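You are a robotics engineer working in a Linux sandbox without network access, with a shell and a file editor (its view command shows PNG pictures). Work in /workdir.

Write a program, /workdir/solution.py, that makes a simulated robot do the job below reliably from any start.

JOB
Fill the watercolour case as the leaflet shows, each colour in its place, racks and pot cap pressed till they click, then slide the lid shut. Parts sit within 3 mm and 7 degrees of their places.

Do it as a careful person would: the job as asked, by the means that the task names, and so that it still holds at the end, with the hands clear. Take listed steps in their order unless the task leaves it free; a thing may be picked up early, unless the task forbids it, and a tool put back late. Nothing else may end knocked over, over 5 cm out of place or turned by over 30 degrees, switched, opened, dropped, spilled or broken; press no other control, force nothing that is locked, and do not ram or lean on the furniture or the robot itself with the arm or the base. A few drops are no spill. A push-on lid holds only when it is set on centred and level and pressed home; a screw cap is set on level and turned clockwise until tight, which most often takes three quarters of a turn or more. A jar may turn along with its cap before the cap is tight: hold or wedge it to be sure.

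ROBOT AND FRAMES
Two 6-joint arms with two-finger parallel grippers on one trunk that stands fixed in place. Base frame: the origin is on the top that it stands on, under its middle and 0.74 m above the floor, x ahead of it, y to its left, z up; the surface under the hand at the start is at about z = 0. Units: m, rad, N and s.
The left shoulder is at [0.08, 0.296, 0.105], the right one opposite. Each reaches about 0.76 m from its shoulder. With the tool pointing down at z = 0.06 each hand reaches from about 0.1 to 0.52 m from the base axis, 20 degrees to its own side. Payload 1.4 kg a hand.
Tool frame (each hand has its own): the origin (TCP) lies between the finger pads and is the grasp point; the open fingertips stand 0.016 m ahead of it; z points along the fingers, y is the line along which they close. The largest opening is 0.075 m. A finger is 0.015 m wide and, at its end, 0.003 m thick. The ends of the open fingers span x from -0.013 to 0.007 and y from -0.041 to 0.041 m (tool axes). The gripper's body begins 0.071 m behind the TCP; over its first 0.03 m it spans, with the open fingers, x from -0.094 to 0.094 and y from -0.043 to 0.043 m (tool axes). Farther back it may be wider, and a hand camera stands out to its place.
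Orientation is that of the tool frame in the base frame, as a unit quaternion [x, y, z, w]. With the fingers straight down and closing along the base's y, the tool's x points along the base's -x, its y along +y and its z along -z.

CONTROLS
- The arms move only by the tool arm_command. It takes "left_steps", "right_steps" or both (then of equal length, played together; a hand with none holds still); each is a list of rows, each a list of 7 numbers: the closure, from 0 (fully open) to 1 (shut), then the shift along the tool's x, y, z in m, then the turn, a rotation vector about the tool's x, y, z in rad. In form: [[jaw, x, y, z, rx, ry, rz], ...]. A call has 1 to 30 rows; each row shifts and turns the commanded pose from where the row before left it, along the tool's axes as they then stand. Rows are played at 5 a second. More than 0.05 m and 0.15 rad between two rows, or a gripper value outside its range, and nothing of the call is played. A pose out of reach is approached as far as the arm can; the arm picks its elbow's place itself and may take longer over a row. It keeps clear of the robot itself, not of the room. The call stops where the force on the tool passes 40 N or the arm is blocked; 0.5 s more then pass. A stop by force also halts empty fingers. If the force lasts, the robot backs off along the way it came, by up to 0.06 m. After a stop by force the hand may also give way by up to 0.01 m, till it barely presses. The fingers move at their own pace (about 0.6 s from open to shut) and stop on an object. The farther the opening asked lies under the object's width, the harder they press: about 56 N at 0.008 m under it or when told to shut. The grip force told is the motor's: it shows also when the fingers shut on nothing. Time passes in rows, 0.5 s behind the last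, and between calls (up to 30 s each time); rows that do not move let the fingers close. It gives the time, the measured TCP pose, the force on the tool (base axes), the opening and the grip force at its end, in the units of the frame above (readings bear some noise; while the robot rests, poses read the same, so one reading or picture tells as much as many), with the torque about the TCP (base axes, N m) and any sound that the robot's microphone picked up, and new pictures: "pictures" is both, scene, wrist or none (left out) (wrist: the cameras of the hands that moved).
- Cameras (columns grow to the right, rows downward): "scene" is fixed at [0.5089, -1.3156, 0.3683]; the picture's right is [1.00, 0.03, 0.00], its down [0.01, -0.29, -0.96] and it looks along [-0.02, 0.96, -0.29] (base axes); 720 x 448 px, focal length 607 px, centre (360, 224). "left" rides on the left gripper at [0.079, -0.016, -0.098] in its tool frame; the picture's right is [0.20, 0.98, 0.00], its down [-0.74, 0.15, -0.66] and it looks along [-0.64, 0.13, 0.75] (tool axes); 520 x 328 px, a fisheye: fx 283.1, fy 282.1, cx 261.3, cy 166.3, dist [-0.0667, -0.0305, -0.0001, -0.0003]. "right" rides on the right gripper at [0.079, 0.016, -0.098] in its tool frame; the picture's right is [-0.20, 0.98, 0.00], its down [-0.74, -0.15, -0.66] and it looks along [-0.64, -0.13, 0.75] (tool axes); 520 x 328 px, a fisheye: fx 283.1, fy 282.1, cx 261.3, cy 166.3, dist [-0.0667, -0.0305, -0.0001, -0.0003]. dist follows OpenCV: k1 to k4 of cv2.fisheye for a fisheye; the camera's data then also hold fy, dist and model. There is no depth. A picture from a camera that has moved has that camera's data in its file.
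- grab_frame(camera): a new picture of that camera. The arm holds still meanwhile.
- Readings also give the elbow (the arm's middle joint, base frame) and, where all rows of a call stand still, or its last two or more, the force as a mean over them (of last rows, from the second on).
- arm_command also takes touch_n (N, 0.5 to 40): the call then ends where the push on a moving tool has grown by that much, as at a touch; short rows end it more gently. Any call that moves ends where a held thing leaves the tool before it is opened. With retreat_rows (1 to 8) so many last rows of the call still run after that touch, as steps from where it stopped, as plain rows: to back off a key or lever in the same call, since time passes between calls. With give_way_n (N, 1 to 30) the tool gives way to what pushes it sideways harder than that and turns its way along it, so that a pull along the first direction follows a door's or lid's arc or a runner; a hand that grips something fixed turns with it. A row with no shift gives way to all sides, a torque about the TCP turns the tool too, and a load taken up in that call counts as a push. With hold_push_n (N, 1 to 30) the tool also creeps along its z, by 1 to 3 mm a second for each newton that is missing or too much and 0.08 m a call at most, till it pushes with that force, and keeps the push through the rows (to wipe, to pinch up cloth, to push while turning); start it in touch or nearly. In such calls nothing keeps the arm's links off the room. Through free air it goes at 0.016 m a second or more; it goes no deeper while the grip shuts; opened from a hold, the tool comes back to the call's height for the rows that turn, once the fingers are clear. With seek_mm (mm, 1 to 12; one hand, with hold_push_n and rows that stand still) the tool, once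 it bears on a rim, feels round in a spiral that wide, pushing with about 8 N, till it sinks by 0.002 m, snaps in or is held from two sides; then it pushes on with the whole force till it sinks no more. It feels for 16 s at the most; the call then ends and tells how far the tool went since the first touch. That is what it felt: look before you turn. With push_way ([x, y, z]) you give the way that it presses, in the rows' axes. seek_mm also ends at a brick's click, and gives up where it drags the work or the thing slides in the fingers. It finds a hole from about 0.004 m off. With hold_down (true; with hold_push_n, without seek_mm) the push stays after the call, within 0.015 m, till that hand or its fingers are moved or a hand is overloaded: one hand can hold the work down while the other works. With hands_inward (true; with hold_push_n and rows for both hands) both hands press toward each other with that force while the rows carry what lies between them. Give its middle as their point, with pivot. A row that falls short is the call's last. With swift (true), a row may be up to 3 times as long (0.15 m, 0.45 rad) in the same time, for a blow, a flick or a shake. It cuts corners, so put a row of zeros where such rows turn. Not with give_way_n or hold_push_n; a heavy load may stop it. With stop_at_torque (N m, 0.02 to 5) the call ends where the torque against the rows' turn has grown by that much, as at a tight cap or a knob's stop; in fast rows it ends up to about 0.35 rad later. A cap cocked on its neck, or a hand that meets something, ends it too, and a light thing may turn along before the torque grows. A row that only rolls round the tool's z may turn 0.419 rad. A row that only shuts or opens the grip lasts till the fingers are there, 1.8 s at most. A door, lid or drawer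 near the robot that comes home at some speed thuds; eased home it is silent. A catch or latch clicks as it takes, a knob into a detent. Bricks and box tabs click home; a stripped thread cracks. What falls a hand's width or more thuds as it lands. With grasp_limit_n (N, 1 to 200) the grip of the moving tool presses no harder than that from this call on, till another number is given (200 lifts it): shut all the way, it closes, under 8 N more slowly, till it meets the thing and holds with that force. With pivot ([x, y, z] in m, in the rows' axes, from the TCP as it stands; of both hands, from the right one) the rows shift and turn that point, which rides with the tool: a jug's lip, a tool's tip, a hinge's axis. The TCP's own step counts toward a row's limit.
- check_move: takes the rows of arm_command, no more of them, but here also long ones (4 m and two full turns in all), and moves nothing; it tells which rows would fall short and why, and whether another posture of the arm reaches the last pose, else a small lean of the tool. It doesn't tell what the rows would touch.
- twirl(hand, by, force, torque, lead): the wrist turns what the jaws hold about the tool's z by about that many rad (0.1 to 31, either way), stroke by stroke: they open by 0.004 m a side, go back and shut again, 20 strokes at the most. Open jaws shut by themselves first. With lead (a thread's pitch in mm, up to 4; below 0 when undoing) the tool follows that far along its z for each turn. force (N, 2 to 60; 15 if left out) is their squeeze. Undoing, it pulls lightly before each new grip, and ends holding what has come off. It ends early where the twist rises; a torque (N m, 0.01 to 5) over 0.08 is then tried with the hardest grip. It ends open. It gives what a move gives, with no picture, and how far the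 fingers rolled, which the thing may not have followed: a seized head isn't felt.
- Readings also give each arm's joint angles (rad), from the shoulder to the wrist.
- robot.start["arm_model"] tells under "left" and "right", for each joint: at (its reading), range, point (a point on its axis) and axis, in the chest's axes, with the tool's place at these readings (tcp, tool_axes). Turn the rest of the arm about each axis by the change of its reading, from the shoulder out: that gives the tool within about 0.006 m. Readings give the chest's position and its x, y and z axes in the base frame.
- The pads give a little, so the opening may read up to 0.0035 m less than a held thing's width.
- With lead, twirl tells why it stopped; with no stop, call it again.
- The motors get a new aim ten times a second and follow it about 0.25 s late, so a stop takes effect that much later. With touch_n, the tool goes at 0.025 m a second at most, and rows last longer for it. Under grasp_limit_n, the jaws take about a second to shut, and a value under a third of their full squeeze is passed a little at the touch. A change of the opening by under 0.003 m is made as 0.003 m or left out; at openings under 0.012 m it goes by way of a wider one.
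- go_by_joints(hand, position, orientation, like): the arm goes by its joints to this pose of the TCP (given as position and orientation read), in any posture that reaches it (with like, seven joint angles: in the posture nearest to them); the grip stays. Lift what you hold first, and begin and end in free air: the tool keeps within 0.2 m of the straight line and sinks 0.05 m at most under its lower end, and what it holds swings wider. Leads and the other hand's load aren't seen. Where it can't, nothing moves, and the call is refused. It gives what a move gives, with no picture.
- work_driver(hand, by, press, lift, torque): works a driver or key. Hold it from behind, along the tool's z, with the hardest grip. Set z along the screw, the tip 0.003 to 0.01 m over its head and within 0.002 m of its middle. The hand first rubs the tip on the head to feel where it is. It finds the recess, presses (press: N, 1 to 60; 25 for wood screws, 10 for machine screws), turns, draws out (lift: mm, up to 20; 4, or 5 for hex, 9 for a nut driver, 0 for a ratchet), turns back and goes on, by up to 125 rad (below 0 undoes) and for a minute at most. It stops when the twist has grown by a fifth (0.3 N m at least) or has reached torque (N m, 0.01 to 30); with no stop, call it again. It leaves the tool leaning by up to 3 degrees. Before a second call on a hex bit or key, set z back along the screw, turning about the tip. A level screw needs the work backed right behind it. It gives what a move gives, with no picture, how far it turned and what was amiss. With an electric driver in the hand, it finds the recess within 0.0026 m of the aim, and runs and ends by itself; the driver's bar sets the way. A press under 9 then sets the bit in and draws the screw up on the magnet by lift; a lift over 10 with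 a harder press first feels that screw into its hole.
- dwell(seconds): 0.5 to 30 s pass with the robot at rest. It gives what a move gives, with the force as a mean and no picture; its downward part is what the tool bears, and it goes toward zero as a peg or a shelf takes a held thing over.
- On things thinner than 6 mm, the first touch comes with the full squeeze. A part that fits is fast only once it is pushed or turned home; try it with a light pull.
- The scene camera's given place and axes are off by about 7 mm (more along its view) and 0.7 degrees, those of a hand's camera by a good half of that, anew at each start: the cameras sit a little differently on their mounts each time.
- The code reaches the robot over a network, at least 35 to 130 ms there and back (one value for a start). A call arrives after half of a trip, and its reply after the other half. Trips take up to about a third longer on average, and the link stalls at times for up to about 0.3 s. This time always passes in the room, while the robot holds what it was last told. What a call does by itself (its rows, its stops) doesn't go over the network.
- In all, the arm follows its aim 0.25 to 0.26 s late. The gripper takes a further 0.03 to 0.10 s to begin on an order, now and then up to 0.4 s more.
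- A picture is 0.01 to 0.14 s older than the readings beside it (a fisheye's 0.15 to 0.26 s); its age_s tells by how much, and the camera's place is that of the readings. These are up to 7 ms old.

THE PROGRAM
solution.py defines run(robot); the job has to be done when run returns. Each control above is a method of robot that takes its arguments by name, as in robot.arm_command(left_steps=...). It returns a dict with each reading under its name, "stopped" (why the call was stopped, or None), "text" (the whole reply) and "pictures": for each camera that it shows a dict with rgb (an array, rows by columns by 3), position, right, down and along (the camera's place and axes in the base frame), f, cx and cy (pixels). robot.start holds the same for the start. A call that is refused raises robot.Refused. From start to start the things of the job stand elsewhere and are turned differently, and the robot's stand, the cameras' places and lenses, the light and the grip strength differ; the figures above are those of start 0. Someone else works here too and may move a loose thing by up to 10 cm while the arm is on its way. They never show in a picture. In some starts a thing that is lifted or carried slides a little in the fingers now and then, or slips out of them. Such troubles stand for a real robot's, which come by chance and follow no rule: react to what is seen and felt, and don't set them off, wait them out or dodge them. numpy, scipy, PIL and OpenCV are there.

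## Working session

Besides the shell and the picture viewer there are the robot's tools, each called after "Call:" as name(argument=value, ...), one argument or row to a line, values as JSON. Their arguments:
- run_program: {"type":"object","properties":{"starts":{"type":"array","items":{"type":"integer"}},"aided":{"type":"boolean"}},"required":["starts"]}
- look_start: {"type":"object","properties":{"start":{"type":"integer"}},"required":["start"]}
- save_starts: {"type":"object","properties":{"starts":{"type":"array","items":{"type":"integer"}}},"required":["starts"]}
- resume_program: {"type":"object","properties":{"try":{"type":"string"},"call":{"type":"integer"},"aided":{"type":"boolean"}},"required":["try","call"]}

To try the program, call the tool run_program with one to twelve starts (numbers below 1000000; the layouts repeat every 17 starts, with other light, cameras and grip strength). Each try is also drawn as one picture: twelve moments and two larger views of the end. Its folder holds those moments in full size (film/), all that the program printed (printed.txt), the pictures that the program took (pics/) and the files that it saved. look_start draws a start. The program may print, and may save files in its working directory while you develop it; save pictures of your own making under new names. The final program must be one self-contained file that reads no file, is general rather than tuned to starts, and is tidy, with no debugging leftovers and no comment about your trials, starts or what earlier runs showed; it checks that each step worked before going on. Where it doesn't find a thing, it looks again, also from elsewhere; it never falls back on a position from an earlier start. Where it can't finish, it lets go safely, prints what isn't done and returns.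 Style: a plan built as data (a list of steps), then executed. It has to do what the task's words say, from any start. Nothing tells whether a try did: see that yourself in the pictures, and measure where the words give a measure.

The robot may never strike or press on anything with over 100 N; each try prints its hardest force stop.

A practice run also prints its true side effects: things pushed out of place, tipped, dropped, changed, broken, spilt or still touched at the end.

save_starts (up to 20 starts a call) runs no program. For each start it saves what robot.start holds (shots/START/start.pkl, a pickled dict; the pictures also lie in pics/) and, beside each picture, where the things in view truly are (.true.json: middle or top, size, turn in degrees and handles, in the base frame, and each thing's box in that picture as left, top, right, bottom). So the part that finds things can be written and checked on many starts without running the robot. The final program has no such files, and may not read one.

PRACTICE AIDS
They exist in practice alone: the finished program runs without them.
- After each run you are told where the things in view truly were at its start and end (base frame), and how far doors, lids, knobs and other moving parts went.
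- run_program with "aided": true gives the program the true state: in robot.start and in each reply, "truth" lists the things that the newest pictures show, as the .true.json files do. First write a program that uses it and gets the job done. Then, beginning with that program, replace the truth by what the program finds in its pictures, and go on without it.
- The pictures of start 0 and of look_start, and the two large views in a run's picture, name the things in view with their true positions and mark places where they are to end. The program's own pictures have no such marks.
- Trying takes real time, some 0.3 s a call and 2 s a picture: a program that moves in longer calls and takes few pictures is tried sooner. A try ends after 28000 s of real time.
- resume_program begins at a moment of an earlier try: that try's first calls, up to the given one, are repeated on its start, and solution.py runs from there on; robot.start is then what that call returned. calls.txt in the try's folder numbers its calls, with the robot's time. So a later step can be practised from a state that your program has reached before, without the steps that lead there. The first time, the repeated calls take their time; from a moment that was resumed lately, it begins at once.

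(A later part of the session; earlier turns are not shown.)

View /workdir/pics/a.png

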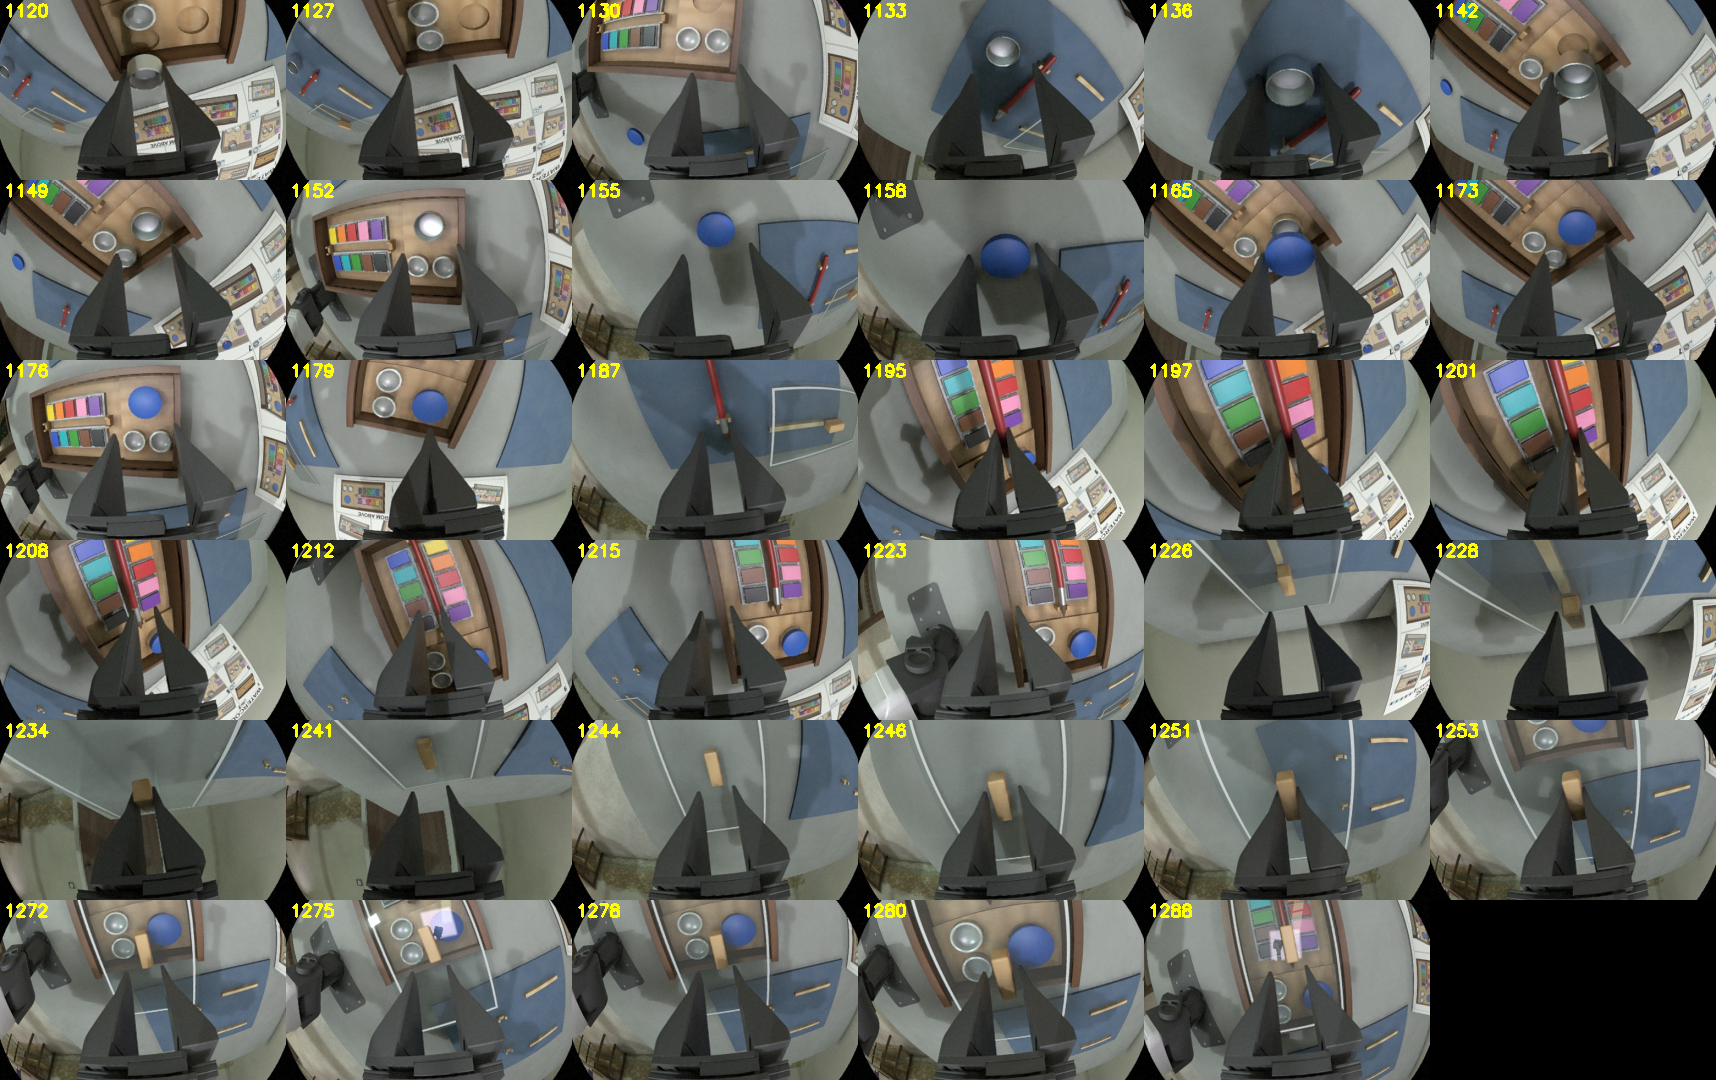

